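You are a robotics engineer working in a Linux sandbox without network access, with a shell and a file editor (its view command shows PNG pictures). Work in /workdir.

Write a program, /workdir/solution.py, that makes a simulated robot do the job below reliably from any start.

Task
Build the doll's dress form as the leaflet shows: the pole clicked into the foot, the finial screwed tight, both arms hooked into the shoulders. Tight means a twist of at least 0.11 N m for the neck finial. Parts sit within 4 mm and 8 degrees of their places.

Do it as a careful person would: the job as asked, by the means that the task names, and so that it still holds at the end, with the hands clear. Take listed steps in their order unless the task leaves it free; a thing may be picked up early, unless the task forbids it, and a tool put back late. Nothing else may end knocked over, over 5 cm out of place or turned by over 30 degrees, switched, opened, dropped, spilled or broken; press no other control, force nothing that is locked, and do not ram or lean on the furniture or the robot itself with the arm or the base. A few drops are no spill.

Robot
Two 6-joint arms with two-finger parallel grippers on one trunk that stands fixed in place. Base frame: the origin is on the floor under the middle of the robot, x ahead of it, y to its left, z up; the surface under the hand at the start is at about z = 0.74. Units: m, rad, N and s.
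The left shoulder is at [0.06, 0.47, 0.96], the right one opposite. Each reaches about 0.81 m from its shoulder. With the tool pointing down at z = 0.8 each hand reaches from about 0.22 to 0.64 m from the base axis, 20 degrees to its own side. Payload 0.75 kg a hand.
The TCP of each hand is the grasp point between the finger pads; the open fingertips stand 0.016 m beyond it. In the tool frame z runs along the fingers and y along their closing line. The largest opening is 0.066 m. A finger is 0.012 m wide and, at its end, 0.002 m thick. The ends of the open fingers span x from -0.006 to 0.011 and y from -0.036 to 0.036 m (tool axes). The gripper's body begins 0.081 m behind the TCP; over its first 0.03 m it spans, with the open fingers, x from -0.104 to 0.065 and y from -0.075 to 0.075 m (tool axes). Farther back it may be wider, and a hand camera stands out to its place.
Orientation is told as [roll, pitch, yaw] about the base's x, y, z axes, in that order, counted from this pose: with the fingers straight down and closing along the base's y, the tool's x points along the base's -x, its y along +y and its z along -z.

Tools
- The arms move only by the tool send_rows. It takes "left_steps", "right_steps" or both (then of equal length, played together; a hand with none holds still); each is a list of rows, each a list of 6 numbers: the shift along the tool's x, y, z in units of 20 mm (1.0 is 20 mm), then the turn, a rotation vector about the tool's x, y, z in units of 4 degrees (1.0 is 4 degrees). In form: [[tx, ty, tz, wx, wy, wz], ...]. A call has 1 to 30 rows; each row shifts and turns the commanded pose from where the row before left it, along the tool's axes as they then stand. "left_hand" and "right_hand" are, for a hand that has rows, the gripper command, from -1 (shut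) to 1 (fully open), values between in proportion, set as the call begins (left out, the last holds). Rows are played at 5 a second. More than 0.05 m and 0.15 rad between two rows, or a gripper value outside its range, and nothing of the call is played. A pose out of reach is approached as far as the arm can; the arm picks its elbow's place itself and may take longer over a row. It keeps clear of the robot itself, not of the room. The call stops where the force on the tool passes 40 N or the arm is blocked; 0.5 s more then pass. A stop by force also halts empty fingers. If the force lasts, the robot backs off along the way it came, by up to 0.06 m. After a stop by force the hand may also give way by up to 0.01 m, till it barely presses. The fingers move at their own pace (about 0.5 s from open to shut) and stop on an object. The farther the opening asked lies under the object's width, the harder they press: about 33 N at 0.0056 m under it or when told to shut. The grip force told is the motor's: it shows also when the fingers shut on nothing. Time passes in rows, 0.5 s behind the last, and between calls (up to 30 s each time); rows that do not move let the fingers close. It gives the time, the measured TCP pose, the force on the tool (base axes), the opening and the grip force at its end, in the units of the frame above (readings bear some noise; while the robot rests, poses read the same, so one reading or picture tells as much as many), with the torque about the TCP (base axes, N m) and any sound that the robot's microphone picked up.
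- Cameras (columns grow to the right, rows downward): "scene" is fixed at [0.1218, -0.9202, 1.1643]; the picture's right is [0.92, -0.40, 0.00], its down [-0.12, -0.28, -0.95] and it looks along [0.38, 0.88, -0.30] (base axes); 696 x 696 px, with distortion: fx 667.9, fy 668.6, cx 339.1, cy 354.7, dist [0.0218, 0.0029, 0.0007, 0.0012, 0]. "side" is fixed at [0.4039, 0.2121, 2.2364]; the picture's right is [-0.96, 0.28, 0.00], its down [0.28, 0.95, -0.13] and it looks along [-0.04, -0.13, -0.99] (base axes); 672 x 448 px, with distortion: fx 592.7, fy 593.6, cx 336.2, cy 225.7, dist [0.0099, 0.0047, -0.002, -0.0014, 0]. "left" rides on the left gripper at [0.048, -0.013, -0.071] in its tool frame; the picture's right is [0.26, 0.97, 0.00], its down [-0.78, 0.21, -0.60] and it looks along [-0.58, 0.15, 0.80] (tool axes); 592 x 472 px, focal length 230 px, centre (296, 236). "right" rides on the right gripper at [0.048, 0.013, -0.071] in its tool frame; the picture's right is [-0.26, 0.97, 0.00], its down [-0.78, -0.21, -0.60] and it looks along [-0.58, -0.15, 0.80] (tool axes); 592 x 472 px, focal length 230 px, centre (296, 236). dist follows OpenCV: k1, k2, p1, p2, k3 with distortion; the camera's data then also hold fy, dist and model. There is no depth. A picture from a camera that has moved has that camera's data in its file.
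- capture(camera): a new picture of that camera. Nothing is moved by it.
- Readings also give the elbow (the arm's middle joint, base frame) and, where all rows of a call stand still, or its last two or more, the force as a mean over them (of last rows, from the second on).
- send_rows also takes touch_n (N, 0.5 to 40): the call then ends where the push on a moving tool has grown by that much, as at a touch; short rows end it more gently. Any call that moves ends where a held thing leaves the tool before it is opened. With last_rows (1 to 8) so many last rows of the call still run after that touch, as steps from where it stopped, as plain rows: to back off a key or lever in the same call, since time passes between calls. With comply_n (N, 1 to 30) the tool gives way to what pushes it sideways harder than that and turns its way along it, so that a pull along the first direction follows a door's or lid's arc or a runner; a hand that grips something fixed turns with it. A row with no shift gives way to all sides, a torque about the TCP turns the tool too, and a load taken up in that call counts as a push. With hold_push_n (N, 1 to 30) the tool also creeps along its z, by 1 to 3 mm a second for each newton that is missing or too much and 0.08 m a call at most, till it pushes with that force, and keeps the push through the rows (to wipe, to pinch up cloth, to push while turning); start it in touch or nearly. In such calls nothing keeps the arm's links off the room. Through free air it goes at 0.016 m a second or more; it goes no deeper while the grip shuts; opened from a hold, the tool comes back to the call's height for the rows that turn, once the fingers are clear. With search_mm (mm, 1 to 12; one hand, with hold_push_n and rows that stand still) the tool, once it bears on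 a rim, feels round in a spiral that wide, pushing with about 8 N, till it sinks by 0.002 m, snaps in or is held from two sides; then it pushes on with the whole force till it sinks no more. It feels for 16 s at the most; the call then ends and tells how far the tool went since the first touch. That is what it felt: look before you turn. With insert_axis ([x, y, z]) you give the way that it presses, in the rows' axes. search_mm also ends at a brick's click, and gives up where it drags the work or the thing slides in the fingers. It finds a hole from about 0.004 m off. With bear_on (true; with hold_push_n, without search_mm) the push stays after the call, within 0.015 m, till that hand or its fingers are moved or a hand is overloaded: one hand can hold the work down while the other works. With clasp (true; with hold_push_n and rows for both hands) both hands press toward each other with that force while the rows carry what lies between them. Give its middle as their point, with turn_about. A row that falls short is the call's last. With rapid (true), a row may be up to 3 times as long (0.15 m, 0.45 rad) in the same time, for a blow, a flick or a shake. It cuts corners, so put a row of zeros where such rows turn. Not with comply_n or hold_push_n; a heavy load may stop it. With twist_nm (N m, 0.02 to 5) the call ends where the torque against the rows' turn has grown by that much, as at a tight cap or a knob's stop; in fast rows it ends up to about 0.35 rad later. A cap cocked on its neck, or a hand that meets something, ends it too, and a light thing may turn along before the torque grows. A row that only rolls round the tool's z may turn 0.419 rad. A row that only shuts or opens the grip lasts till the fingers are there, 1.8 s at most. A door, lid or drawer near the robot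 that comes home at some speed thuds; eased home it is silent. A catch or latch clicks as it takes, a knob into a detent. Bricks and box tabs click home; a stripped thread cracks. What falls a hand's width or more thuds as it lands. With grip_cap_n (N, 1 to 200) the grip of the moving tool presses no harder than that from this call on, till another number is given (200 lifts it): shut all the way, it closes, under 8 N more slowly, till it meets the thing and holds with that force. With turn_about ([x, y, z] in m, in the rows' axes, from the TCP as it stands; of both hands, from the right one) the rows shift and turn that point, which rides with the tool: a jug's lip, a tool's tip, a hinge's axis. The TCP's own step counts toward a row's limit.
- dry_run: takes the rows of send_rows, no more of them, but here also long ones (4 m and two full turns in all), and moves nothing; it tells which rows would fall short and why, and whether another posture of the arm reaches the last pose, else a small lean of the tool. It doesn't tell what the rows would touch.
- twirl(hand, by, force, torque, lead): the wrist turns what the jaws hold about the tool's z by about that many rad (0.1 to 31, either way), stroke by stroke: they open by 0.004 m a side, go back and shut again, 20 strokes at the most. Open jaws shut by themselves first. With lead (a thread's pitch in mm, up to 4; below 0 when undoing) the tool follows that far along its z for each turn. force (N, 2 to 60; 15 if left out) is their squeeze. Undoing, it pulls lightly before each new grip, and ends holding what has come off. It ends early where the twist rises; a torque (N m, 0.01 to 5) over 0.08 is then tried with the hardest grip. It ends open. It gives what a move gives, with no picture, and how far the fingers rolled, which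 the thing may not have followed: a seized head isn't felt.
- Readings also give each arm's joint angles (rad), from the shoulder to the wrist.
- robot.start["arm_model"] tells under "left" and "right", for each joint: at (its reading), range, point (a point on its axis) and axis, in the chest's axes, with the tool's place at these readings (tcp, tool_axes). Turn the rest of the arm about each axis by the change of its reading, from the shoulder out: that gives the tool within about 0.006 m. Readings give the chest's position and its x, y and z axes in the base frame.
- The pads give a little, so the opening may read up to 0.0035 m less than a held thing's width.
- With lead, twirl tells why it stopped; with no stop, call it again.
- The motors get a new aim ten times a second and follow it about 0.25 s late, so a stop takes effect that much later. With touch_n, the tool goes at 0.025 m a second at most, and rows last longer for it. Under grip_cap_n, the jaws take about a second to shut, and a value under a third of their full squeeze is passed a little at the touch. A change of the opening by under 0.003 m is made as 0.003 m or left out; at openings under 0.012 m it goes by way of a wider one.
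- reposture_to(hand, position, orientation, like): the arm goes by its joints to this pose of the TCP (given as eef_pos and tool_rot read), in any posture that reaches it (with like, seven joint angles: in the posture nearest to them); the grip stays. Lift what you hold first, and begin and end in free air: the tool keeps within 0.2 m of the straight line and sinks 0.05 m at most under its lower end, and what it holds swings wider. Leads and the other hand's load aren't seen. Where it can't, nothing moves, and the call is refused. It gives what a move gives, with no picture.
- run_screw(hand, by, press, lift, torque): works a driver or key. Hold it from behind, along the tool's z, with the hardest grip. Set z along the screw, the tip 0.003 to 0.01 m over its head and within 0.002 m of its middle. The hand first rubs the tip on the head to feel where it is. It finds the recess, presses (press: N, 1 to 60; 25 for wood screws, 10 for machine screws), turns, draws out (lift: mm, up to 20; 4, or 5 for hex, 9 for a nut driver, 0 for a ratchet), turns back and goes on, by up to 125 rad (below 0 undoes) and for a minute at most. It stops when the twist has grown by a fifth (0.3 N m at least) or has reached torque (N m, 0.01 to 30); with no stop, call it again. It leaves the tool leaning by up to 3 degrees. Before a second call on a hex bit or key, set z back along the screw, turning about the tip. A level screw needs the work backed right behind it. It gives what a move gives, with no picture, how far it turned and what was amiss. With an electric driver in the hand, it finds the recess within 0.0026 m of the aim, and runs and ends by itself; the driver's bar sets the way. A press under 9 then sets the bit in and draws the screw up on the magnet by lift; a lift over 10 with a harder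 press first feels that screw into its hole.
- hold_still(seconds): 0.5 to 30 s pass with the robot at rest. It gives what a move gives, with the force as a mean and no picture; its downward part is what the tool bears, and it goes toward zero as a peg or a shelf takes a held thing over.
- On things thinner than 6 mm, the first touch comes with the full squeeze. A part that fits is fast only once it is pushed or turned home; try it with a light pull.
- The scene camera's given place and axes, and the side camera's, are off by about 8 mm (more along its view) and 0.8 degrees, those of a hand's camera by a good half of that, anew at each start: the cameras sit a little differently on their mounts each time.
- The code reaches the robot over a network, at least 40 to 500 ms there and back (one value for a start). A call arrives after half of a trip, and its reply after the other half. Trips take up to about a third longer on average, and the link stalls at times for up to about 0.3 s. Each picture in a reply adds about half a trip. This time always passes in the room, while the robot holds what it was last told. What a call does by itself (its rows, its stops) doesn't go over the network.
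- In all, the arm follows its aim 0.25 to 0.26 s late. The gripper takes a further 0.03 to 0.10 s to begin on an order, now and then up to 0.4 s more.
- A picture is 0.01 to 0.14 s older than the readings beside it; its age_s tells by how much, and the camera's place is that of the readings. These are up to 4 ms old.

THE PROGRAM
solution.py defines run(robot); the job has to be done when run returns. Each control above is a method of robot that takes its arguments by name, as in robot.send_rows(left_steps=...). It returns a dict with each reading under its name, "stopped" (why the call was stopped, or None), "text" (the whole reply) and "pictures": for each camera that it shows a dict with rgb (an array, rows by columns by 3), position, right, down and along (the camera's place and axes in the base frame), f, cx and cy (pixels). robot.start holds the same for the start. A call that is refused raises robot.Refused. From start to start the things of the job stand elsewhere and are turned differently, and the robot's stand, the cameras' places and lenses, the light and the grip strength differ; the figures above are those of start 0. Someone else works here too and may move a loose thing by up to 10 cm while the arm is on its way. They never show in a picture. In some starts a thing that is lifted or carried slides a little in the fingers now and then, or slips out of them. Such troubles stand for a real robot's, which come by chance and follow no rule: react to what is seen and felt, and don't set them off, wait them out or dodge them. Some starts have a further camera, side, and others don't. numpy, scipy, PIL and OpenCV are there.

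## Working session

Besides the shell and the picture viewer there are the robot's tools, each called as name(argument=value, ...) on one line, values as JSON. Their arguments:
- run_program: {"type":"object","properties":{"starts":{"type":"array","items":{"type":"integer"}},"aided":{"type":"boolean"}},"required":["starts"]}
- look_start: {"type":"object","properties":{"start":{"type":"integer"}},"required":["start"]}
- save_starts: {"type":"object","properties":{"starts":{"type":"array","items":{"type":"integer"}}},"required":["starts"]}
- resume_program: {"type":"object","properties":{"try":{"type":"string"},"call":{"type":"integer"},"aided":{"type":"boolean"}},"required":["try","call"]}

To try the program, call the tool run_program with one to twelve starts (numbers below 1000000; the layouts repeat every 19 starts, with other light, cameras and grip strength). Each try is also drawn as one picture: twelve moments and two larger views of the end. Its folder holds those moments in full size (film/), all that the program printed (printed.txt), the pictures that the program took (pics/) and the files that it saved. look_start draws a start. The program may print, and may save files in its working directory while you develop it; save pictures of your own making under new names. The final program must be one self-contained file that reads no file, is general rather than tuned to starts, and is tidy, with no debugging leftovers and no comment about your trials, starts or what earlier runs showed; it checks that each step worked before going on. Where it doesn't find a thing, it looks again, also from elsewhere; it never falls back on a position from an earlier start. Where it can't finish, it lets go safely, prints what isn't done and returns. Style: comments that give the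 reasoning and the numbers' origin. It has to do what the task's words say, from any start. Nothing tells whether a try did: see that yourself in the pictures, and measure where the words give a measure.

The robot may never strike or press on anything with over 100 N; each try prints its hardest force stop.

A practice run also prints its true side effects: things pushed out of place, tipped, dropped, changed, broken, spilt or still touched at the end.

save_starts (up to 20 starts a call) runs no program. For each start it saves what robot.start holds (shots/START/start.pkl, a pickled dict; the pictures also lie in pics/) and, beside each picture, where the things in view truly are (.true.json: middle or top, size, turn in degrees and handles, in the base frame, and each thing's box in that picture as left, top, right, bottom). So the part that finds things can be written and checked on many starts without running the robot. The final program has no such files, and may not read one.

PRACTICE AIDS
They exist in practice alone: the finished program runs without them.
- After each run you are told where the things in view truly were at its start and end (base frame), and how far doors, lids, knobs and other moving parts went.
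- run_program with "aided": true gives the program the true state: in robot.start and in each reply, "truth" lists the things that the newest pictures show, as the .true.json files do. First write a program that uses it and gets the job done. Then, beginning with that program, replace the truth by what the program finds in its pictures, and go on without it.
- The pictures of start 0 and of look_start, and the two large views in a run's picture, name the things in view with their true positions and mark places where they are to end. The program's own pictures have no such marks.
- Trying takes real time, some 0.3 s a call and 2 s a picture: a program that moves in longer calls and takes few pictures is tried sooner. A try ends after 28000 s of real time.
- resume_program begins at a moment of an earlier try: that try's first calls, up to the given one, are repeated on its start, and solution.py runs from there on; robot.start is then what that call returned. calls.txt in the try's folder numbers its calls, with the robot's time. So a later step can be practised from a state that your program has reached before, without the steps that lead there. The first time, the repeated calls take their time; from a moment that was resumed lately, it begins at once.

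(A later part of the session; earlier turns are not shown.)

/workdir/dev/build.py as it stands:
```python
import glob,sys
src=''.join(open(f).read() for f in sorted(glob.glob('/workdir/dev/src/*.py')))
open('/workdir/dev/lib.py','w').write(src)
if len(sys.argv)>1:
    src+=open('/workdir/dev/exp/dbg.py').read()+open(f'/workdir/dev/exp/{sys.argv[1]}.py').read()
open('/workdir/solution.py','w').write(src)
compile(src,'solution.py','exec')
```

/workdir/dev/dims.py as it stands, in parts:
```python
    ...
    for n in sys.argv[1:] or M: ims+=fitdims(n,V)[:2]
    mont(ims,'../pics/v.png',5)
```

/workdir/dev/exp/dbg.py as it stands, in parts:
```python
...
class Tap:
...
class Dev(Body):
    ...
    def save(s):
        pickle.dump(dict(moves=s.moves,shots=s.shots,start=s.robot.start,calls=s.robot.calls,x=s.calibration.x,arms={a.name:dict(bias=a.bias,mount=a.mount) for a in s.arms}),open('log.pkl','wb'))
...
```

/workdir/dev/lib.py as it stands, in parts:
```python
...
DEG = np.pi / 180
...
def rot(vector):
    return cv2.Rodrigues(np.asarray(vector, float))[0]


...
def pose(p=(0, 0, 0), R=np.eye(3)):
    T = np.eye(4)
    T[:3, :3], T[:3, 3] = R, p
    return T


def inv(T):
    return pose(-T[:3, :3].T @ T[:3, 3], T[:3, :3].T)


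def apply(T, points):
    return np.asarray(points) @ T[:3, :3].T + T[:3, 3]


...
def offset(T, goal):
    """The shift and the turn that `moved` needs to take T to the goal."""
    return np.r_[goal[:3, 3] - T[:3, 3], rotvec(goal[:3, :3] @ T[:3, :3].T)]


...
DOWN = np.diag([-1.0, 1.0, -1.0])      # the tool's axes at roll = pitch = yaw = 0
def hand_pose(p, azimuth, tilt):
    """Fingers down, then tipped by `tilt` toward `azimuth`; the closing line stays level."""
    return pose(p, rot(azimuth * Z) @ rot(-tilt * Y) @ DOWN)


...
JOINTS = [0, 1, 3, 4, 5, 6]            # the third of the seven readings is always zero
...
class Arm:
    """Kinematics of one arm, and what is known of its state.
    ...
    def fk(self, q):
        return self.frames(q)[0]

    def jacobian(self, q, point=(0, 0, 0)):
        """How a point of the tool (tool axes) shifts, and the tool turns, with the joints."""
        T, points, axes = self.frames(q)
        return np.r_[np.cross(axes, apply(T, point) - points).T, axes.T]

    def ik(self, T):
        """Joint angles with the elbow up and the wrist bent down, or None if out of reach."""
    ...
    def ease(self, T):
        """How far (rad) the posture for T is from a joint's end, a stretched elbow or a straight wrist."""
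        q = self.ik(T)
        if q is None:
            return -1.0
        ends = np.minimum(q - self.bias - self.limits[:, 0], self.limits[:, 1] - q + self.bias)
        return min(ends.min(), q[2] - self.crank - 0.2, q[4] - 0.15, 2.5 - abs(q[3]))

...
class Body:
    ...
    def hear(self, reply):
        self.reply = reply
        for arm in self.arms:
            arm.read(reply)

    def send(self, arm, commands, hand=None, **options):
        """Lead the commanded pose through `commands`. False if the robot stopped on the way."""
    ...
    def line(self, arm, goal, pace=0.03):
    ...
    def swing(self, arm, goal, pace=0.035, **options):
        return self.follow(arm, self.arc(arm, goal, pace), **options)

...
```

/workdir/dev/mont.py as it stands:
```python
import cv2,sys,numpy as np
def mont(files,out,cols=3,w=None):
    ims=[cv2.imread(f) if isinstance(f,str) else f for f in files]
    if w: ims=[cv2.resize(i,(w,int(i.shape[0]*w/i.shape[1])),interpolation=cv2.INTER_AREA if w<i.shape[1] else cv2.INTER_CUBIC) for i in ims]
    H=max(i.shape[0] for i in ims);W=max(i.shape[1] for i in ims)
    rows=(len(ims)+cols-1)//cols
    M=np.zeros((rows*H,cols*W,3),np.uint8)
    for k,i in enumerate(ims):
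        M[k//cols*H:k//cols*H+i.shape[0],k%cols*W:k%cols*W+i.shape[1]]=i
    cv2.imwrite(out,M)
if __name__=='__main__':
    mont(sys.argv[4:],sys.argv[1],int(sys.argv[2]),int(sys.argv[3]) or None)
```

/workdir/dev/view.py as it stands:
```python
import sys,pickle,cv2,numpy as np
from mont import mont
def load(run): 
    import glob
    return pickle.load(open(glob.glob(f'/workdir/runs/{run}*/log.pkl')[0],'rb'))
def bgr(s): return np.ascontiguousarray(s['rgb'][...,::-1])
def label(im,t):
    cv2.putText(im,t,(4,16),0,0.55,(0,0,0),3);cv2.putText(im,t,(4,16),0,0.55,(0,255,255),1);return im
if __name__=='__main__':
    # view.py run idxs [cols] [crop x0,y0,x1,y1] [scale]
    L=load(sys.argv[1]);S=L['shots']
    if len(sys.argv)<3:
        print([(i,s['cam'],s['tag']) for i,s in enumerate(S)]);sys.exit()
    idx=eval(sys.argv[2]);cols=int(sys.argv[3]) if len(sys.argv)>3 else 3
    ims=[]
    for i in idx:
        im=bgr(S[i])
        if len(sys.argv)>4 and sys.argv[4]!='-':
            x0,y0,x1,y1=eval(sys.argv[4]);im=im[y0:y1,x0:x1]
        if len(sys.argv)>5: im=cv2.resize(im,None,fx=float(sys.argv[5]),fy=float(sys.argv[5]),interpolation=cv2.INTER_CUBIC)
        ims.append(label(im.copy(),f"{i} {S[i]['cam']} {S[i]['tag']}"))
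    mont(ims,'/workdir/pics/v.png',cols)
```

```bash
cd /workdir/dev; python3 view.py 008; python3 view.py 008 "[14,18,19,23,16,17,24,25,31,32,33,34]" 4 - 0.8
```

```text
[(0, 'right', 'cal'), (1, 'right', 'cal'), (2, 'right', 'cal'), (3, 'right', 'cal'), (4, 'right', 'cal'), (5, 'right', 'cal'), (6, 'right', 'cal'), (7, 'left', 'cal'), (8, 'left', 'cal'), (9, 'left', 'cal'), (10, 'left', 'cal'), (11, 'left', 'cal'), (12, 'left', 'cal'), (13, 'left', 'cal'), (14, 'left', 'portrait'), (15, 'right', 'own'), (16, 'left', 'shut'), (17, 'right', 'shut'), (18, 'right', 'half'), (19, 'left', 'portrait'), (20, 'left', 'portrait'), (21, 'right', 'own'), (22, 'left', 'shut'), (23, 'right', 'shut'), (24, 'right', 'half'), (25, 'left', 'portrait'), (26, 'left', 'shut'), (27, 'left', 'half'), (28, 'right', 'over pole'), (29, 'right', 'at pole'), (30, 'right', 'gripped'), (31, 'right', 'lifted'), (32, 'scene', 'upright'), (33, 'right', 'over foot'), (34, 'left', 'over foot'), (35, 'scene', 'over foot')]
```

View /workdir/pics/v.png

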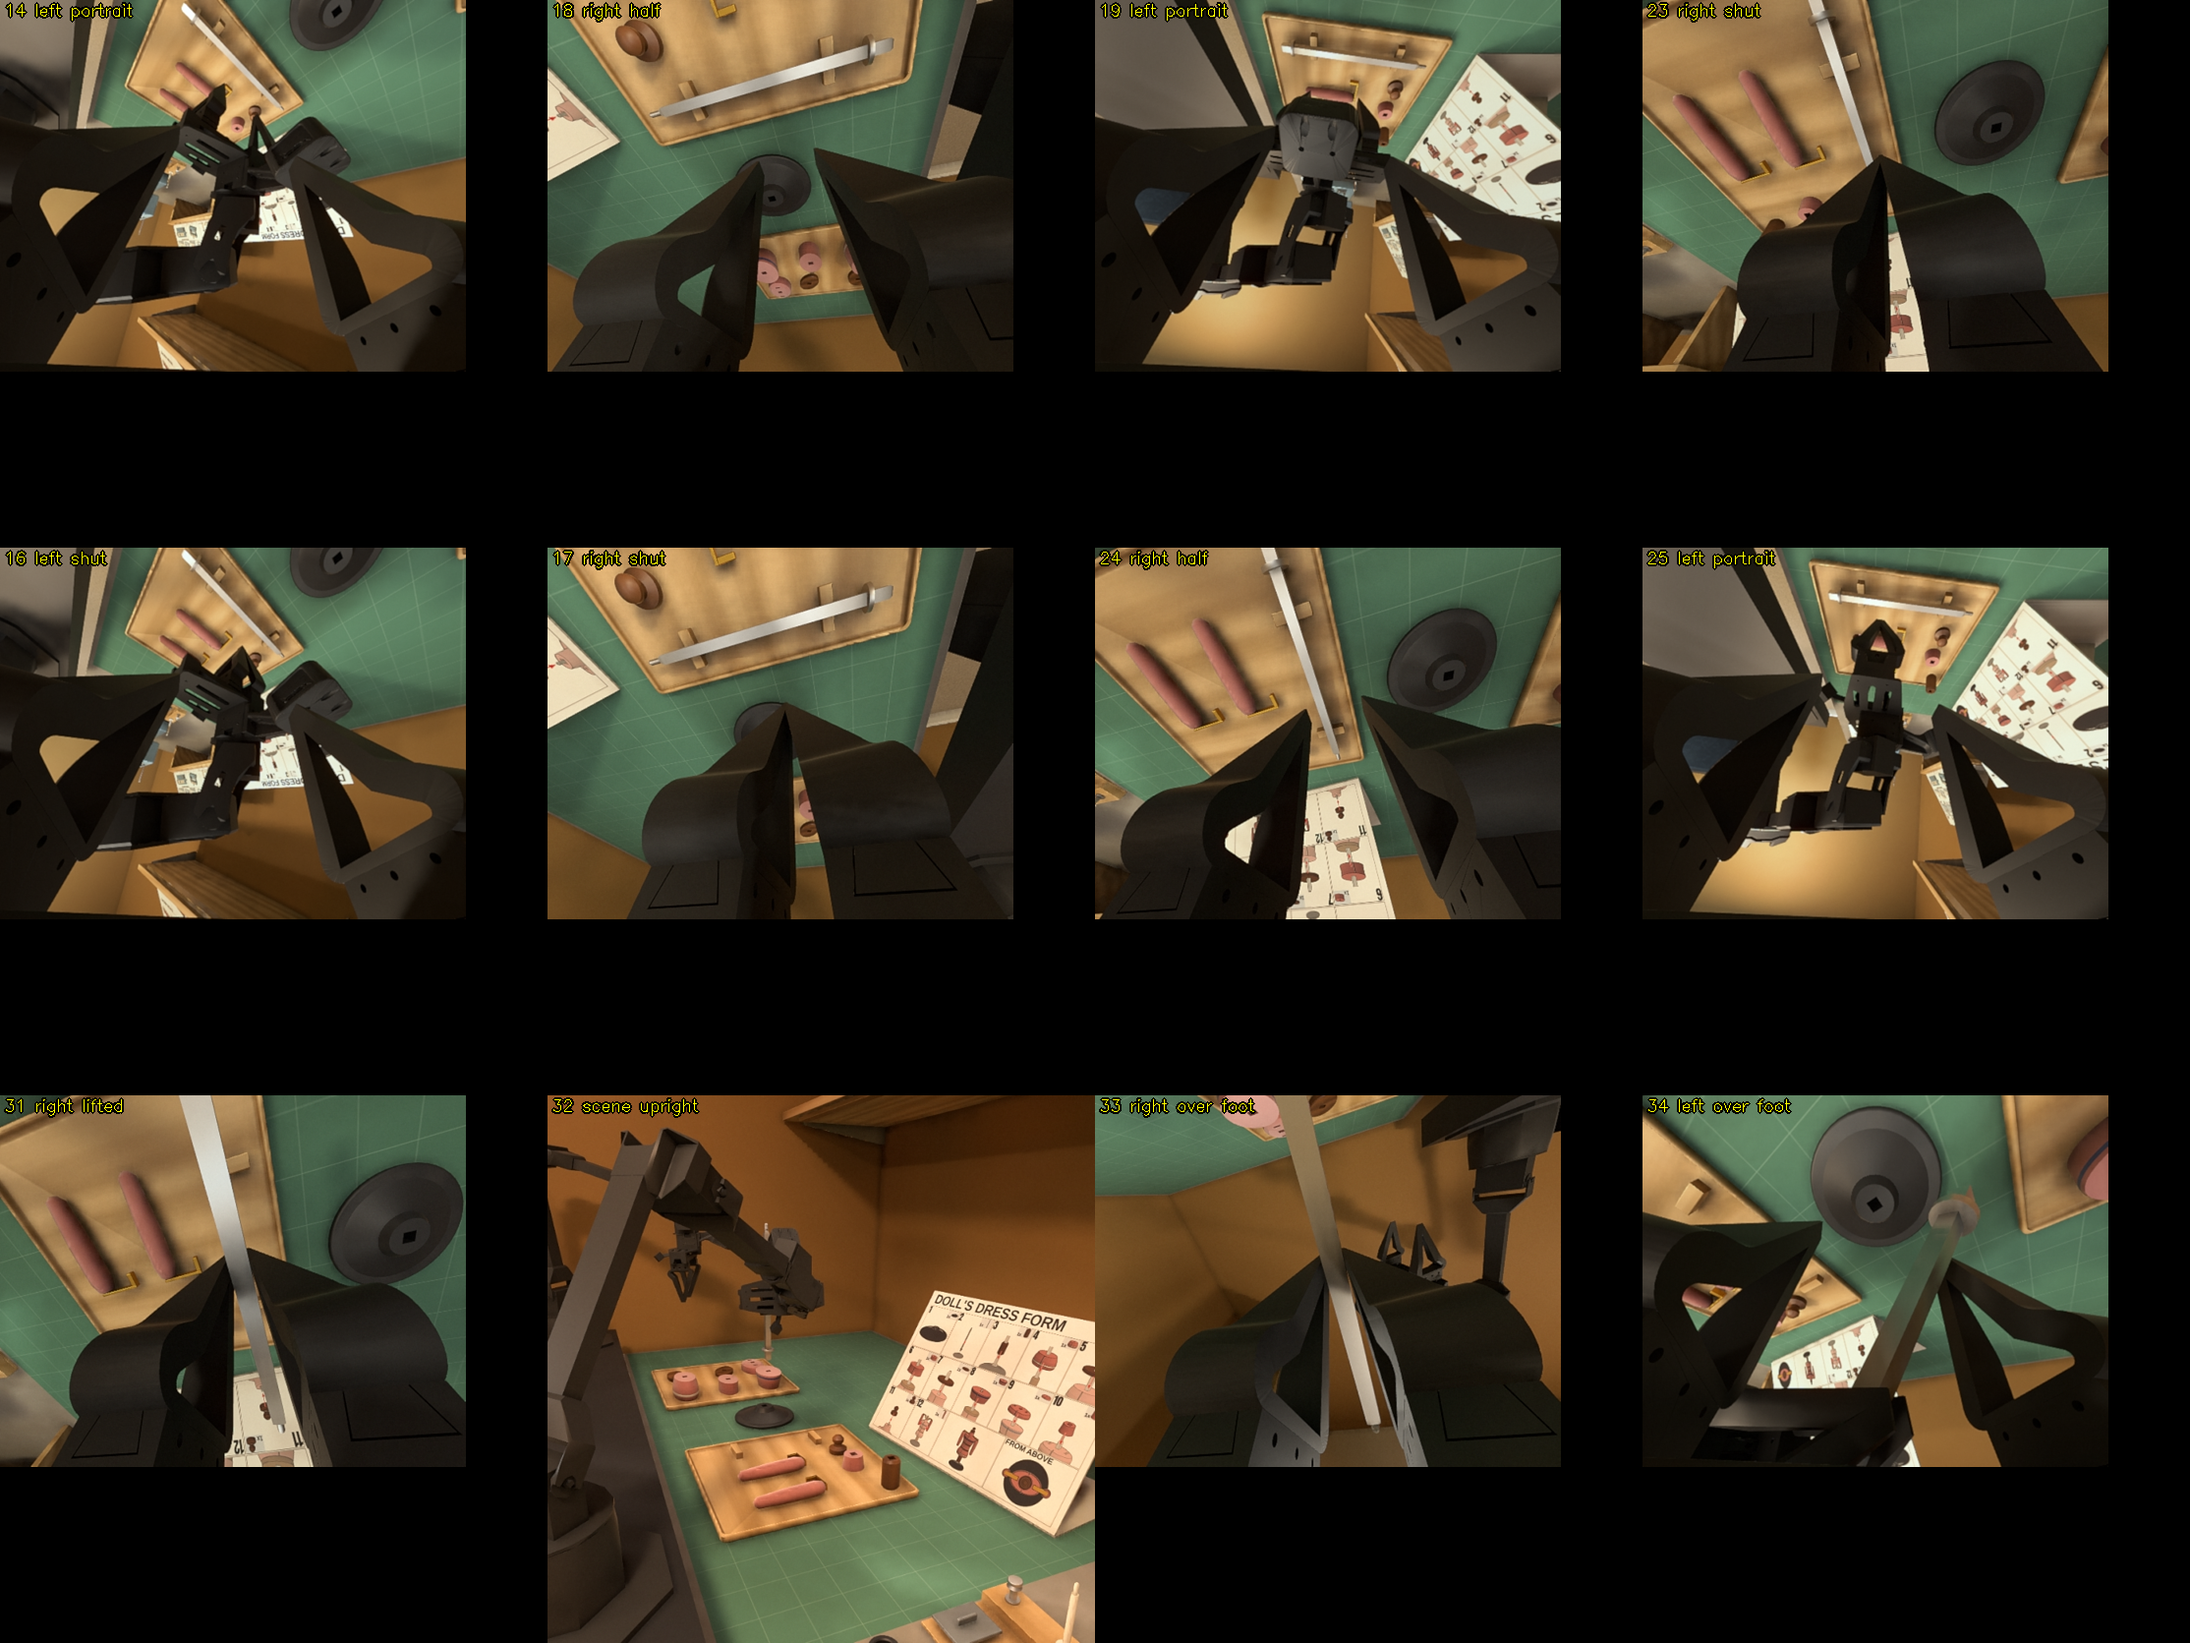

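```bash
cd /workdir/dev; cat > an5.py <<'E'
from view import *
np.set_printoptions(precision=1,suppress=True,linewidth=200)
L=load(sys.argv[1])
for h in sys.argv[2:]:
  prev=None
  for m in L['moves']:
    if m['arm']==h:
        dc=(m['cmd']-prev)*1e3 if prev is not None else np.zeros(6);prev=m['cmd']
        f=lambda v,w=5,p=0:' '.join('%*.*f'%(w,p,x) for x in v)
        print('%3d %2d'%(m['n'],m['rows']),'dq',f((m['q']-m['q0'])*1e3),'|dc',f(dc),'|lag',f((m['cmd']-m['q'])*1e3,3),'|',''.join('+' if w>0 else '-' for w in m['way']),f(m['force'],3))
E
python3 an5.py 008 right
```

```text
  1  9 dq  -283  -224   616    16  -394  -298 |dc     0     0     0     0     0     0 |lag  -5 -22   5  -1  -1 -11 | --++--  11  10   0
  3  9 dq    38   426  -452   -13   283  -666 |dc    46   462  -464   -18   290  -659 |lag   3  13  -7  -5   7  -3 | ++--+- -14 -11  -1
  5 12 dq  -243  -302   586   380  -753 -1012 |dc  -247  -340   604   380  -769 -1006 |lag  -2 -24   8  -7  -8   2 | --++--  14   6  -3
  7 16 dq  -293   224  -437  -206   735  1481 |dc  -288   258  -453  -214   748  1494 |lag   0  10  -9 -14   7  12 | -+--++ -15  -2  -2
  9 13 dq   186  -565  1044  -634 -1185   305 |dc   188  -586  1059  -649 -1194   311 |lag   2 -11   4 -28  -1  19 | +-+--+  12   2  -5
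 11 12 dq   380   424  -568   673   -73 -1017 |dc   380   448  -576   702   -78 -1041 |lag   2  12  -2  -3  -6   1 | ++-+--  -3  -5   4
 13 12 dq  -152  -402   -30  -208  1029   477 |dc  -152  -430   -37  -216  1044   488 |lag   1 -15  -6 -11   7  11 | ----++   4   4  -7
 29 12 dq   353   746  -824   -10   102  -869 |dc   353   763  -826    -0   101  -886 |lag   4  10  -4   0   3  -6 | ++--+- -13 -17  -3
 33  3 dq     1     1    -1    -1     3    -8 |dc     0     0     0     0     0     0 |lag   0   7   1   1  -1   1 | ++--+- -12 -15  -1
 36  3 dq    -1     1    -2    -2     1    -2 |dc     0     0     0     0     0     0 |lag  -0   7   1   3  -1   1 | ++--+-   2   1   2
 38  3 dq    -2     0    -1    -1     1    -2 |dc     0     0     0     0     0     0 |lag   0   7   1   3  -1   1 | ++--+-   3   4   1
 41 17 dq    -4     5    12    11    -7  1574 |dc    -6   -36    20    10   -10  1580 |lag  -1 -33   7   1  -1   7 | --++-+  10  13  -2
 45  3 dq    -0    -1    -1     0     3     5 |dc     0     0     0     0     0     0 |lag  -0 -28   6   2  -3   2 | --++-+  11  14  -1
 48  3 dq    -0    -2     1     1     1    -1 |dc     0     0     0     0     0     0 |lag  -0 -28   5   2  -5   2 | --++-+   2   1  -5
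 50  3 dq     0    -0    -3     1     4    -1 |dc     0     0     0     0     0     0 |lag  -1 -27   7   1  -9   2 | --++-+  -4  -5  -5
 59  5 dq  -109   141    23   149   -18  -162 |dc  -113   179    15   152    -5  -168 |lag  -4  15   5   4   3  -4 | -+++--   3   3   6
 61  5 dq    -1   102    21     6  -120   -22 |dc    -0   100    25     6  -123   -20 |lag  -3  12   9   3  -1  -3 | -+++--   2   2   5
 62  2 dq    -0    -0     0    -6    17     9 |dc    -0   -41     2   -12    14    12 |lag  -3 -29  10  -3  -3  -1 | --+-++  13  12  -6
 63  2 dq    -0    -1     1     7   -19   -14 |dc     0    -3     1    14   -23   -17 |lag  -2 -31  10   4  -7  -4 | --++--  10  10  -6
 64  2 dq     1     0     2    -4     3     7 |dc     0    -2     0   -13    16    17 |lag  -2 -34   8  -5   6   5 | --+-++  15  15  -8
 66  5 dq    -0    -2    -1    -3     7     5 |dc     0     0     0     0     0     0 |lag  -2 -32   7  -2  -1   0 | --+-++   7   8  -1
 68  7 dq     1  -143   -89   -10   223    36 |dc     0  -151   -91    -8   218    35 |lag  -3 -40   4  -1  -6  -2 | ----++   2   4  -8
 70 28 dq  -111  -159   382  1563  -589 -2800 |dc  -110  -155   389  1572  -588 -2805 |lag  -2 -35   9   8  -4  -6 | --++--  15  12  -5
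 72  7 dq    50   191   -80   134   -21  -168 |dc    53   240   -96   140   -12  -177 |lag   1  15  -7  14   5 -15 | ++-+-- -11 -14   3
 73  2 dq    -6    15     5    16    26   -21 |dc    -9     8    26    10    22   -11 |lag  -2   7  14   8   1  -5 | -++++-   0   2   5
 74  2 dq     4    -0     5   -10   -19    17 |dc     9   -45    -1   -16   -24    20 |lag   4 -37   8   2  -4  -2 | +-+--+  14  11 -10
 75  2 dq     2    -9   -16     7     5   -12 |dc    -0    -7   -28    14    15   -17 |lag   1 -36  -5   9   7  -7 | +--++-   5   4  -9
```

```bash
cd /workdir/dev; cat > exp/e2.py <<'E'
def run(robot):
    b=Dev(Tap(robot));L,R=b.arms
    try:
        T=hand_pose((.35,.07,1.02),-90*DEG,50*DEG);print(L.ease(T),L.ik(T));b.swing(L,T)
        q=L.ik(L.command)
        for i in range(4): b.send(L,[L.command])
        for d in (.06,-.06):
            q=q+d*np.array([1,1,-1,1,1,1]);b.send(L,[L.fk(q)])
            for i in range(4): b.send(L,[L.command])
            b.hear(b.robot.hold_still(seconds=5));b.send(L,[L.command])
        for d in [.004]*8+[-.004]*10+[.002]*8:
            q=q+d*np.array([1,0,-1,1,1,1]);b.send(L,[L.fk(q)]*3)
        for i in range(3): b.send(L,[L.command]*3)
        for d in [.008]*6+[-.008]*8:
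            q=q+d*np.array([0,1,0,0,0,0]);b.send(L,[L.fk(q)]*3)
        r=b.robot.dry_run(left_steps=[[0,0,0,0,0,0]]);print(r['text'][:600])
        T=L.command;print(T[:3,3])
        r=b.robot.reposture_to(hand='left',position=[.35,.1,1.0],orientation=[0,0,-1.0]);print(r['text'][:900]);b.hear(r);L.command=hand_pose((.35,.1,1.0),-1.0,0)
        for i in range(3): b.send(L,[L.command]*3)
    except Exception: traceback.print_exc(file=sys.stdout)
    b.save()
E
python3 build.py e2
cat > an6.py <<'E'
from view import *
from lib import *
np.set_printoptions(precision=1,suppress=True,linewidth=200)
L=load(sys.argv[1]);h=sys.argv[2];A=Arm(h,L['start'])
def fine(r):
    q0=np.array(r[h+'_joint angles'])[JOINTS];q=q0.copy();a=r[h+'_tool_rot']
    T=pose(r[h+'_eef_pos'],rot(a[2]*Z)@rot(a[1]*Y)@rot(a[0]*X)@DOWN)
    for _ in range(2):
        J=A.jacobian(q);w=np.r_[[1e4]*3,[1/7e-4]*3]
        q=q+np.linalg.lstsq(np.r_[J*w[:,None],np.eye(6)/7e-4],np.r_[offset(A.fk(q),T)*w,(q0-q)/7e-4],rcond=None)[0]
    return q
f=lambda v,w=5,p=0:' '.join('%*.*f'%(w,p,x) for x in v)
ref=None
for m in L['moves']:
    if m['arm']!=h: continue
    r=L['calls'][m['n']-1][2];q=fine(r)
    if ref is None: ref=q
    tau=A.jacobian(q).T@np.r_[r[h+'_force'],r[h+'_torque']]
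    print('%3d %5.1f'%(m['n'],r['time_s']),'q',f((q-ref)*1e3,4),'|lag',f((m['cmd']-q)*1e3,5,1),'|tau',f(tau,5,2))
E
```

```text
(no output)
```

run_program(starts=[0], aided=true)

```text
start 0: the program ran to its end; ended at 94 s after 67 calls; force stops 0; side effects: none; picture: runs/009_start0/film.png
truly, at the start (base frame, m): dress form foot middle [0.43, 0.06, 0.754], turned -90.0 degrees; pole sleeve middle [0.524, -0.291, 0.77], turned 80.0 degrees; hip block middle [0.3, 0.245, 0.768], turned -90.0 degrees; waist disc middle [0.3, 0.38, 0.749], turned -90.0 degrees; waist block middle [0.4, 0.245, 0.759], turned -90.0 degrees; waist disc middle [0.421, 0.375, 0.749], turned -115.0 degrees; chest block middle [0.5, 0.245, 0.763], turned -90.0 degrees; shoulder block middle [0.5, 0.38, 0.755], turned -90.0 degrees; neck block middle [0.5, -0.21, 0.757], turned -90.0 degrees; padded arm middle [0.365, -0.173, 0.753], turned -90.0 degrees; padded arm middle [0.365, -0.258, 0.753], turned -90.0 degrees; square pole middle [0.402, -0.09, 0.762], turned -90.0 degrees; neck finial middle [0.5, -0.15, 0.761], turned -90.0 degrees; form block tray middle [0.4, 0.31, 0.746], turned -90.0 degrees; form fittings tray middle [0.4, -0.19, 0.748], turned -90.0 degrees
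truly, at the end (base frame, m): dress form foot middle [0.43, 0.06, 0.754], turned -90.0 degrees; pole sleeve middle [0.524, -0.291, 0.77], turned 80.0 degrees; hip block middle [0.3, 0.245, 0.768], turned -90.0 degrees; waist disc middle [0.3, 0.38, 0.749], turned -90.0 degrees; waist block middle [0.4, 0.245, 0.759], turned -90.0 degrees; waist disc middle [0.421, 0.375, 0.749], turned -115.0 degrees; chest block middle [0.5, 0.245, 0.763], turned -90.0 degrees; shoulder block middle [0.5, 0.38, 0.755], turned -90.0 degrees; neck block middle [0.5, -0.21, 0.757], turned -90.0 degrees; padded arm middle [0.365, -0.173, 0.753], turned -90.0 degrees; padded arm middle [0.365, -0.258, 0.753], turned -90.0 degrees; square pole middle [0.402, -0.09, 0.762], turned -90.0 degrees; neck finial middle [0.5, -0.15, 0.761], turned -90.0 degrees; form fittings tray middle [0.4, -0.19, 0.748], turned -90.0 degrees; form block tray middle [0.4, 0.31, 0.746], turned -90.0 degrees
0.6670954772393276 [ 0.71  0.13  1.78  0.93  0.82 -1.39]
every row is in reach
[0.34 0.07 1.04]
time_s: 89.5
left_eef_pos: [0.3489, 0.1021, 0.9939]
left_tool_rot: [-0.009, 0.013, -1.004]
left_force: [-10.7, 15.2, -5.3]
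left_torque: [-0.31, -0.15, -0.02]
left_finger_gap: 0.0659
left_grip_force: 0.0
left_joint angles: [0.902, 0.398, 0.0, 1.239, 0.007, 1.517, -0.101]
left_elbow: [0.1659, 0.3359, 1.214]
right_eef_pos: [0.3349, -0.114, 1.0375]
right_tool_rot: [-0.01, 0.009, 0.0]
right_force: [0.9, 0.1, 0.5]
right_torque: [0.0, 0.0, -0.01]
right_finger_gap: 0.0659
right_grip_force: 0.1
right_joint angles: [0.913, 0.326, 0.0, 1.204, 0.002, 1.625, 0.911]
right_elbow: [0.153, -0.349, 1.2249]
chest position: [-0.0, 0.0, 0.96]
chest axes: [[1.0, 0.0, 0.0], [0.0, 1.0, 0.0], [0.0, 0.0, 1.0]]
```

```bash
cd /workdir/dev; python3 an6.py 009 left; tail -n 22 ../runs/009*/printed.txt | cut -c1-300
```

```text
  1   4.9 q    0    0    0    0    0    0 |lag  -1.9 -23.2   6.3  15.3   2.8  -7.5 |tau -2.67  0.84 -3.56  0.35 -2.48 -0.05
  2   5.8 q    0   -1    1   -0   -0    0 |lag  -1.9 -22.5   5.7  15.4   2.9  -7.5 |tau -1.81  1.05 -3.35  0.46 -2.26 -0.05
  3   6.7 q    0   -1    1   -0    0    0 |lag  -2.0 -22.2   5.2  15.5   2.8  -7.5 |tau -1.62  1.32 -2.75  0.34 -2.00 -0.03
  4   7.6 q    0   -1    2   -0   -0    0 |lag  -2.1 -21.9   4.8  15.4   2.9  -7.5 |tau -1.96  1.52 -2.44  0.14 -2.02 -0.06
  5   8.5 q    0   -2    2   -0   -0    0 |lag  -2.1 -21.2   4.2  15.5   3.0  -7.5 |tau -1.69  1.13 -2.76  0.34 -1.99 -0.02
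  6   9.4 q   55   20  -40   65   55   49 |lag   2.9  17.2 -14.0  10.4   7.9   3.5 |tau  1.54  0.08  3.76 -1.03  2.07 -0.13
  7  10.4 q   56   23  -43   68   59   50 |lag   2.3  14.2 -10.8   7.8   4.3   2.4 |tau  1.62 -0.01  3.64 -1.00  2.01 -0.15
  8  11.3 q   56   23  -43   68   58   50 |lag   2.1  14.1 -10.4   7.7   4.4   2.2 |tau  1.95 -0.05  3.48 -0.83  2.04 -0.10
  9  12.2 q   56   23  -45   67   60   51 |lag   2.4  13.4  -9.0   7.9   3.0   2.0 |tau  0.99 -0.20  2.90 -0.83  1.58 -0.09
 10  13.1 q   56   23  -45   68   60   51 |lag   2.3  13.5  -8.7   7.8   3.0   1.9 |tau  0.92 -0.30  2.63 -0.74  1.48 -0.09
 12  19.7 q   57   25  -49   68   60   50 |lag   1.3  11.4  -5.0   7.1   2.6   2.1 |tau  0.63 -0.63  1.39 -0.44  0.97 -0.11
 13  20.6 q    3    0   -4   10   10    2 |lag  -4.8 -23.5  10.2   4.9  -6.9  -9.9 |tau -2.01  1.19 -3.66  0.75 -2.50  0.11
 14  21.6 q    2   -1   -2   10    8   -3 |lag  -3.5 -22.4   7.9   5.0  -4.7  -4.5 |tau -1.44  1.48 -2.76  0.61 -2.01  0.12
 15  22.5 q    1   -1   -1   10    8   -3 |lag  -3.2 -22.3   7.5   5.1  -4.9  -4.3 |tau -1.39  1.35 -2.71  0.60 -1.94  0.11
 16  23.4 q    1   -1   -0   10    7   -3 |lag  -3.1 -21.8   6.8   5.0  -4.5  -4.2 |tau -1.48  1.32 -2.73  0.59 -1.95  0.10
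 17  24.3 q    2   -2    1   10    6   -3 |lag  -3.4 -20.9   5.7   5.1  -3.4  -4.2 |tau -1.41  1.12 -2.53  0.54 -1.80  0.10
 19  30.9 q   -0   -5    3   10    7   -5 |lag  -1.8 -18.3   3.7   5.0  -3.7  -2.9 |tau -1.00  1.09 -1.67  0.37 -1.34  0.08
 20  32.2 q    1   -6    3    9    6   -2 |lag   0.9 -17.6  -0.3  10.6   0.7  -1.1 |tau -0.53  2.14  0.38 -0.33 -0.76 -0.06
 21  33.5 q    6   -7    3   17    6    1 |lag  -0.3 -16.5  -4.7   6.2   5.0  -0.9 |tau -1.33  1.56 -0.83 -0.13 -1.17 -0.04
 22  34.8 q   13   -7    1   14    6   13 |lag  -2.6 -16.6  -7.1  13.7   8.6  -8.8 |tau -0.19  3.25  2.46 -0.69 -0.16  0.03
 23  36.1 q   14   -7   -4   16   18   14 |lag   0.3 -15.8  -6.0  15.5   1.2  -5.2 |tau  0.43  2.55  2.47 -0.78  0.33 -0.10
 24  37.5 q   19   -8   -6   18   17   22 |lag  -1.0 -14.9  -7.4  17.8   5.5  -9.9 |tau  0.05  2.51  2.56 -0.88  0.24 -0.11
 25  38.8 q   21   -8  -16   21   29   23 |lag   1.4 -14.9  -1.3  18.2  -2.0  -6.8 |tau  0.36  2.95  3.22 -0.97  0.45 -0.07
 26  40.1 q   27   -9  -17   28   29   26 |lag  -1.2 -13.9  -4.6  15.3   1.9  -5.8 |tau -0.28  2.57  2.40 -0.78  0.37 -0.01
 27  41.4 q   31   -9  -19   33   28   29 |lag  -1.1 -13.9  -7.1  14.8   6.7  -4.7 |tau  0.32  3.09  2.99 -0.92  0.43 -0.08
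 28  42.7 q   28  -10  -19   39   28   23 |lag  -1.5 -13.1  -2.7   4.3   2.5  -2.7 |tau -0.06  1.25  0.29 -0.25 -0.48 -0.06
 29  44.0 q   24  -10  -20   31   29   22 |lag  -2.1 -12.7   1.9   8.1  -2.0  -5.4 |tau -0.32  1.67  0.55 -0.11 -0.44  0.10
 30  45.4 q   21  -11  -19   30   25   19 |lag  -3.3 -12.3   4.9   5.3  -1.7  -6.5 |tau -1.35  0.22 -2.84  0.61 -1.59  0.05
 31  46.7 q   19  -11  -17   19   19   17 |lag  -4.6 -12.1   7.2  12.6  -0.3  -8.0 |tau -1.42 -0.15 -3.42  0.80 -1.80  0.04
 32  48.0 q   13  -12   -9   21   13    3 |lag  -2.7 -11.6   3.4   6.7   2.0   1.5 |tau -1.35  0.54 -2.82  0.43 -1.67 -0.05
 33  49.3 q   10  -12   -8   19   12    2 |lag  -4.1 -11.3   6.5   4.7  -1.6  -1.4 |tau -1.53  0.29 -2.81  0.57 -1.63  0.04
 34  50.6 q    6  -12   -5    8   11    2 |lag  -3.5 -11.3   7.4  11.0  -4.3  -5.7 |tau -1.06  0.36 -1.88  0.39 -1.15  0.03
 35  51.9 q    0  -13    3    9    3   -8 |lag  -2.1 -10.6   3.2   6.7  -0.1   0.3 |tau -0.93  0.37 -1.94  0.41 -1.19  0.02
 36  53.2 q   -6  -13    6    8    2  -11 |lag   0.1 -10.3   4.2   2.9  -3.4  -0.2 |tau -1.22 -0.14 -2.89  0.63 -1.46  0.03
 37  54.5 q   -6  -13   10    2   -7  -12 |lag  -3.8 -10.5   4.0   4.9   1.4  -3.2 |tau -1.25  0.37 -3.02  0.72 -1.69  0.10
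 38  55.9 q   -6  -13   10   -1   -6  -11 |lag  -1.7 -10.5   2.0  10.4   3.2  -2.5 |tau -0.29  1.34  0.56 -0.18 -0.45  0.02
 39  57.2 q   -6  -13   10    2   -6  -12 |lag   0.1 -10.1   0.1   9.2   5.2   0.1 |tau -0.81  1.22 -0.07 -0.22 -0.82 -0.04
 40  58.5 q   -3  -14   11    2   -6   -7 |lag  -1.2  -9.1  -2.3  11.2   7.1  -2.5 |tau -0.33  1.98  1.52 -0.44 -0.01  0.02
 41  59.8 q   -2  -15   11    4   -6   -7 |lag  -0.0  -8.4  -4.6  11.3   8.9  -0.3 |tau -0.41  0.80 -0.33 -0.11 -0.67 -0.09
 42  61.1 q    1  -15   10    4    1   -2 |lag  -0.5  -8.3  -6.2  12.9   4.0  -3.1 |tau  0.15  2.22  2.90 -0.86  0.50 -0.05
 43  62.5 q    3  -15    9    4    1   -2 |lag  -0.9  -8.5  -6.4  15.2   6.0  -1.5 |tau  0.49  2.65  2.99 -0.71  0.51  0.01
 44  63.8 q    3  -16    9   14    2   -2 |lag   1.0  -7.5  -8.3   7.1   6.4   0.7 |tau  0.31  1.67  2.08 -0.68  0.28 -0.09
 45  65.1 q    8  -16    5   14    3    5 |lag  -1.9  -7.6  -7.1   9.2   7.5  -4.3 |tau  0.07  2.21  3.07 -0.75  0.64  0.05
 46  66.4 q    8  -16    3   14    4    5 |lag  -2.3  -7.4  -5.1   9.5   7.2  -4.5 |tau  0.42  2.12  2.74 -0.60  0.66  0.07
 47  67.7 q    8  -16    3   14    4    5 |lag  -2.2  -7.0  -4.4   8.9   6.9  -4.3 |tau -0.24  1.90  2.19 -0.61  0.29  0.01
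 48  69.0 q    9  -16    2   14    4    4 |lag  -2.5  -7.4  -3.5   9.6   6.8  -3.8 |tau -0.17  2.14  2.24 -0.57  0.25  0.04
 49  70.3 q    9  -16    1   11    4    8 |lag  -2.9   1.0  -3.0  12.8   6.9  -7.6 |tau  0.81  1.22  2.76 -0.53  0.92  0.05
 50  71.6 q   10  -16    1   13    4    4 |lag  -3.4   8.9  -2.7  10.6   7.3  -3.8 |tau  0.08 -0.44  0.09 -0.08  0.45 -0.03
 51  72.9 q    9  -13    1   16    4   -0 |lag  -3.4  14.1  -2.8   7.5   6.6   1.0 |tau  0.76 -1.49  0.38 -0.02  0.92 -0.02
 52  74.2 q   10   -3    1   20    5   -5 |lag  -3.5  11.9  -2.7   2.8   6.3   6.0 |tau  0.74 -1.21  0.19 -0.00  0.59 -0.07
 53  75.6 q    9    4    1   16    7   -3 |lag  -2.8  12.6  -2.2   7.8   3.7   3.1 |tau  1.15 -0.34  2.18 -0.31  1.35  0.02
 54  76.9 q    9   13    0   18    6   -0 |lag  -3.0  12.2  -1.8   5.5   5.3   0.6 |tau  0.40 -1.34  0.39 -0.12  1.02 -0.07
 55  78.2 q    9   13    0   18    6   -2 |lag  -3.1   4.3  -1.7   5.6   5.3   2.8 |tau  0.42 -0.29 -0.16  0.13 -0.04  0.00
 56  79.5 q    9   12   -0   14    9    3 |lag  -2.7  -3.6  -1.7   9.1   1.6  -2.8 |tau  0.98  1.21  2.59 -0.50  0.88  0.01
 57  80.8 q    7   13   -1   18   12   -4 |lag  -1.2 -11.9  -0.4   5.3  -0.7   4.5 |tau -0.56  1.30 -0.07 -0.21 -0.54 -0.07
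 58  82.1 q    8   12   -1   19   11   -0 |lag  -1.4 -19.5  -0.2   4.2  -0.0   0.8 |tau -1.50  1.76 -1.16  0.01 -1.33 -0.03
 59  83.4 q    8   11   -1   19   10   -0 |lag  -1.5 -26.4  -0.4   4.5   0.4   0.7 |tau -0.84  3.23  1.21 -0.48 -0.92  0.03
 60  84.8 q    7    3   -2   16   11   -0 |lag  -1.2 -26.5   0.3   7.5  -0.1   0.8 |tau  0.18  3.01  1.40 -0.32 -0.37  0.04
 61  86.1 q    8   -9   -3   11    8    7 |lag  -1.9 -21.8   1.6  12.0   2.8  -6.3 |tau -1.15  1.98 -0.53 -0.12 -1.23 -0.02
 62  87.4 q    9  -15   -3   11    6    6 |lag  -3.3 -24.0   1.5  12.8   4.6  -5.5 |tau -0.76  2.02 -0.94  0.06 -1.09 -0.01
 65  90.9 q  192  266 -546 -911  709 1282 |lag   3.7  -3.2 -14.7  -5.3   4.7   7.5 |tau -0.23  1.24  4.71 -0.05  3.04 -0.03
 66  92.2 q  192  266 -546 -911  709 1282 |lag   3.5  -3.3 -14.3  -5.4   4.8   7.4 |tau -0.55  1.31  4.38 -0.16  2.74  0.03
 67  93.5 q  192  267 -547 -911  709 1282 |lag   3.4  -3.9 -13.1  -5.5   5.0   7.4 |tau -0.83  1.14  3.92 -0.31  2.43 -0.00
0.6670954772393276 [ 0.71  0.13  1.78  0.93  0.82 -1.39]
every row is in reach
[0.34 0.07 1.04]
time_s: 89.5
left_eef_pos: [0.3489, 0.1021, 0.9939]
left_tool_rot: [-0.009, 0.013, -1.004]
left_force: [-10.7, 15.2, -5.3]
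left_torque: [-0.31, -0.15, -0.02]
left_finger_gap: 0.0659
left_grip_force: 0.0
left_joint angles: [0.902, 0.398, 0.0, 1.239, 0.007, 1.517, -0.101]
left_elbow: [0.1659, 0.3359, 1.214]
right_eef_pos: [0.3349, -0.114, 1.0375]
right_tool_rot: [-0.01, 0.009, 0.0]
right_force: [0.9, 0.1, 0.5]
right_torque: [0.0, 0.0, -0.01]
right_finger_gap: 0.0659
right_grip_force: 0.1
right_joint angles: [0.913, 0.326, 0.0, 1.204, 0.002, 1.625, 0.911]
right_elbow: [0.153, -0.349, 1.2249]
chest position: [-0.0, 0.0, 0.96]
chest axes: [[1.0, 0.0, 0.0], [0.0, 1.0, 0.0], [0.0, 0.0, 1.0]]
```

```bash
cd /workdir/dev; cat > an7.py <<'E'
from view import *
from lib import *
L=load('009');h='left';A=Arm(h,L['start'])
f=lambda v,w=5,p=0:' '.join('%*.*f'%(w,p,x) for x in v)
def rpy(R):
    M=R@DOWN;return np.array([np.arctan2(M[2,1],M[2,2]),-np.arcsin(M[2,0]),np.arctan2(M[1,0],M[0,0])])
for m in L['moves']:
    if not 46<=m['n']<=62: continue
    r=L['calls'][m['n']-1][2];C=A.fk(m['cmd']);q=m['cmd'].copy();q[1]=m['q'][1];C2=A.fk(q)
    a=r[h+'_tool_rot'];T=pose(r[h+'_eef_pos'],rot(a[2]*Z)@rot(a[1]*Y)@rot(a[0]*X)@DOWN);e=offset(C2,T)
    print(m['n'],f(C[:3,3]*1e3,7,1),'|',f(rpy(C[:3,:3])*1e3,7,1),'| e',f(e*1e3,5,1),'| tool',f(e[3:]@C[:3,:3]*1e3,5,1))
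print(L['calls'][50][2]['text'][:200], L['calls'][50][1])
E
python3 an7.py; sed -n 50,52p ../runs/009*/calls.txt | cut -c1-400
```

```text
46   343.6    66.6  1032.8 |     9.7  -897.0 -1585.5 | e  -0.1   0.8  -2.8   9.2  -2.7   3.8 | tool  -4.6   9.3  -0.2
47   343.6    66.6  1032.8 |     9.7  -897.0 -1585.5 | e  -0.0   0.6  -2.5   7.6  -2.3   2.8 | tool  -3.6   7.6   0.1
48   343.6    66.6  1032.8 |     9.7  -897.0 -1585.5 | e   0.1   0.5  -2.3   7.3  -4.0   1.3 | tool  -3.4   7.3   2.3
49   344.1    66.2  1028.9 |    -0.0  -891.8 -1577.9 | e   0.1   0.5  -2.4   9.5  -3.7   2.3 | tool  -4.1   9.5   1.4
50   344.5    65.9  1025.1 |    -9.6  -886.6 -1570.4 | e  -0.1   0.1  -2.0   7.3  -6.4   1.4 | tool  -5.2   7.3   4.0
51   344.9    65.5  1021.3 |   -19.1  -881.3 -1563.1 | e  -0.4  -0.0  -1.7   5.5  -7.2  -1.1 | tool  -3.7   5.6   6.2
52   345.2    65.2  1017.4 |   -28.5  -876.0 -1555.9 | e  -0.6  -0.5  -1.2   3.0  -7.8  -3.7 | tool  -2.2   3.1   8.3
53   345.6    64.9  1013.6 |   -37.7  -870.6 -1548.8 | e  -0.6   0.1  -1.5   6.0  -8.5  -3.9 | tool  -2.5   6.1   8.9
54   345.9    64.7  1009.7 |   -46.8  -865.2 -1541.8 | e  -0.4  -0.3  -1.1   4.6  -5.6  -0.7 | tool  -3.2   4.6   4.6
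55   345.6    64.9  1013.6 |   -37.7  -870.6 -1548.8 | e  -0.4  -0.3  -1.1   4.6  -7.6  -2.4 | tool  -3.1   4.7   7.3
56   345.2    65.2  1017.4 |   -28.5  -876.0 -1555.9 | e  -0.9   0.2  -1.5   7.6  -2.9  -1.8 | tool  -0.6   7.6   3.3
57   344.9    65.5  1021.3 |   -19.1  -881.3 -1563.1 | e  -0.6   0.2  -0.8   4.6  -5.0  -6.5 | tool   1.8   4.7   7.9
58   344.5    65.9  1025.1 |    -9.6  -886.6 -1570.4 | e  -0.6   0.0  -0.5   2.7  -2.8  -2.8 | tool   0.4   2.8   3.9
59   344.1    66.2  1028.9 |    -0.0  -891.8 -1577.9 | e  -0.5  -0.0  -0.6   3.3  -3.4  -2.2 | tool  -0.4   3.4   4.1
60   343.6    66.6  1032.8 |     9.7  -897.0 -1585.5 | e  -0.3   0.3  -0.7   5.8  -5.0  -4.0 | tool   0.0   5.8   6.4
61   343.2    67.0  1036.6 |    19.6  -902.2 -1593.2 | e   0.4   0.2  -0.7   6.1  -4.3  -0.1 | tool  -2.5   6.2   3.5
62   342.7    67.4  1040.4 |    29.6  -907.3 -1601.0 | e   0.1  -0.1  -0.8   6.8  -7.6  -0.8 | tool  -3.9   6.8   6.5
time_s: 72.9
left_eef_pos: [0.3438, 0.0661, 1.0263]
left_tool_rot: [0.009, -0.885, -1.586]
left_force: [-4.3, 3.6, 2.5]
left_mean force: [-4.58, 3.96, 1.55]
left_torque: [0.11, 0.01, -0.05]
left_finge {'left_steps': [[0.1383536103274688, 0.020339903333703686, 0.13408094280447905, 0.054599848916538275, 0.07464431965755942, -0.06766319118453454], [0.0, 0.0, 0.0, 0.0, 0.0, 0.0], [0.0, 0.0, 0.0, 0.0, 0.0, 0.0]]}
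50 71.6 s send_rows
51 72.9 s send_rows
52 74.2 s send_rows
```

```bash
cd /workdir/dev; cat > carve.py <<'E'
from view import *
from lib import *
L=load('008');S=L['shots']
def dark(s):
    im=cv2.GaussianBlur(s['rgb'].astype(np.float32),(0,0),.6);mx=im.max(2);mn=im.min(2)
    return (mx<42)|((mx<110)&(mx-mn<0.2*mx+4))
def px(s,C,P):
    c=apply(inv(C),P);ok=c[:,2]>2e-3;uv=np.round(c[:,:2]/np.maximum(c[:,2:],1e-3)*s['f']+[s['cx'],s['cy']]).astype(int)
    ok&=(uv>=0).all(1)&(uv<[592,472]).all(1);return uv,ok
def carve(G,finger):
    bad=np.zeros(len(G))
    for s in S:
        if s['cam']=='scene' or s['tag'] in('at pole','gripped','lifted','over foot'): continue
        d=dark(s)
        for h in('left','right'):
            if h!=s['cam'] and s['tag'] not in('portrait','shut'): continue
            if h==s['cam'] and not finger: continue
            C=L['arms'][h]['mount'] if h==s['cam'] else inv(s['tool'][h])@s['T']
            for sg in((1,-1) if finger else(1,)):
                P=G*1e-3;P=(P+[0,s['gap'][h]/2*finger,0])*[1,sg,1]
                uv,ok=px(s,C,P);bad[ok]+=~d[uv[ok,1],uv[ok,0]]
    return bad
g=np.mgrid[-40:41:1,-6:50:1,-84:24:2];b=carve(g.reshape(3,-1).T.astype(float),1).reshape(g.shape[1:])<=1
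for k in range(b.shape[2]-1,-1,-2):
    i,j=np.nonzero(b[:,:,k])
    if len(i): print('z',g[2,0,0,k],'x',i.min()-40,i.max()-40,'y',j.min()-6,j.max()-6)
g=np.mgrid[-130:100:2,-100:101:2,-260:-50:2];b=carve(g.reshape(3,-1).T.astype(float),0).reshape(g.shape[1:])<1
ims=[cv2.resize((255-np.clip(b.sum(a)*6,0,255)).astype(np.uint8).T[::-1],None,fx=4,fy=4,interpolation=0) for a in(1,0)]
ims=[cv2.cvtColor(i,cv2.COLOR_GRAY2BGR) for i in ims]
for im,o in zip(ims,(130,100)):
    for v in range(-120,100,20): cv2.line(im,((v+o)*2,0),((v+o)*2,420),(255,180,0));cv2.putText(im,str(v),((v+o)*2,12),0,.35,(0,0,255))
    for v in range(-260,-50,20): cv2.line(im,(0,(-50-v)*2),(460,(-50-v)*2),(255,180,0));cv2.putText(im,str(v),(0,(-50-v)*2),0,.35,(0,0,255))
for k in(25,20):
    im=(255*(bgr(S[k])/255.)**.55).astype(np.uint8)[40:330,170:460];ims.append(cv2.resize(im,None,fx=1.5,fy=1.5))
mont(ims,'../pics/v.png',4)
E
python3 carve.py
```

```text
z -10 x -4 -2 y 4 6
z -14 x -8 -3 y 5 8
z -18 x -12 -5 y 6 11
z -22 x -14 -6 y 6 12
z -26 x -15 -7 y 7 13
z -30 x -16 -9 y 8 13
z -34 x -16 -9 y 11 14
z -38 x -19 -1 y 5 15
z -42 x -22 -12 y 9 18
z -46 x -25 -12 y 8 21
z -50 x -20 -8 y 9 19
z -54 x -17 23 y 6 29
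z -58 x 0 22 y 10 31
z -62 x -4 22 y 8 31
z -66 x -9 20 y 9 35
z -70 x -30 20 y -6 40
z -74 x -24 19 y -6 42
z -78 x -25 19 y -6 44
z -82 x -27 19 y -6 46
```

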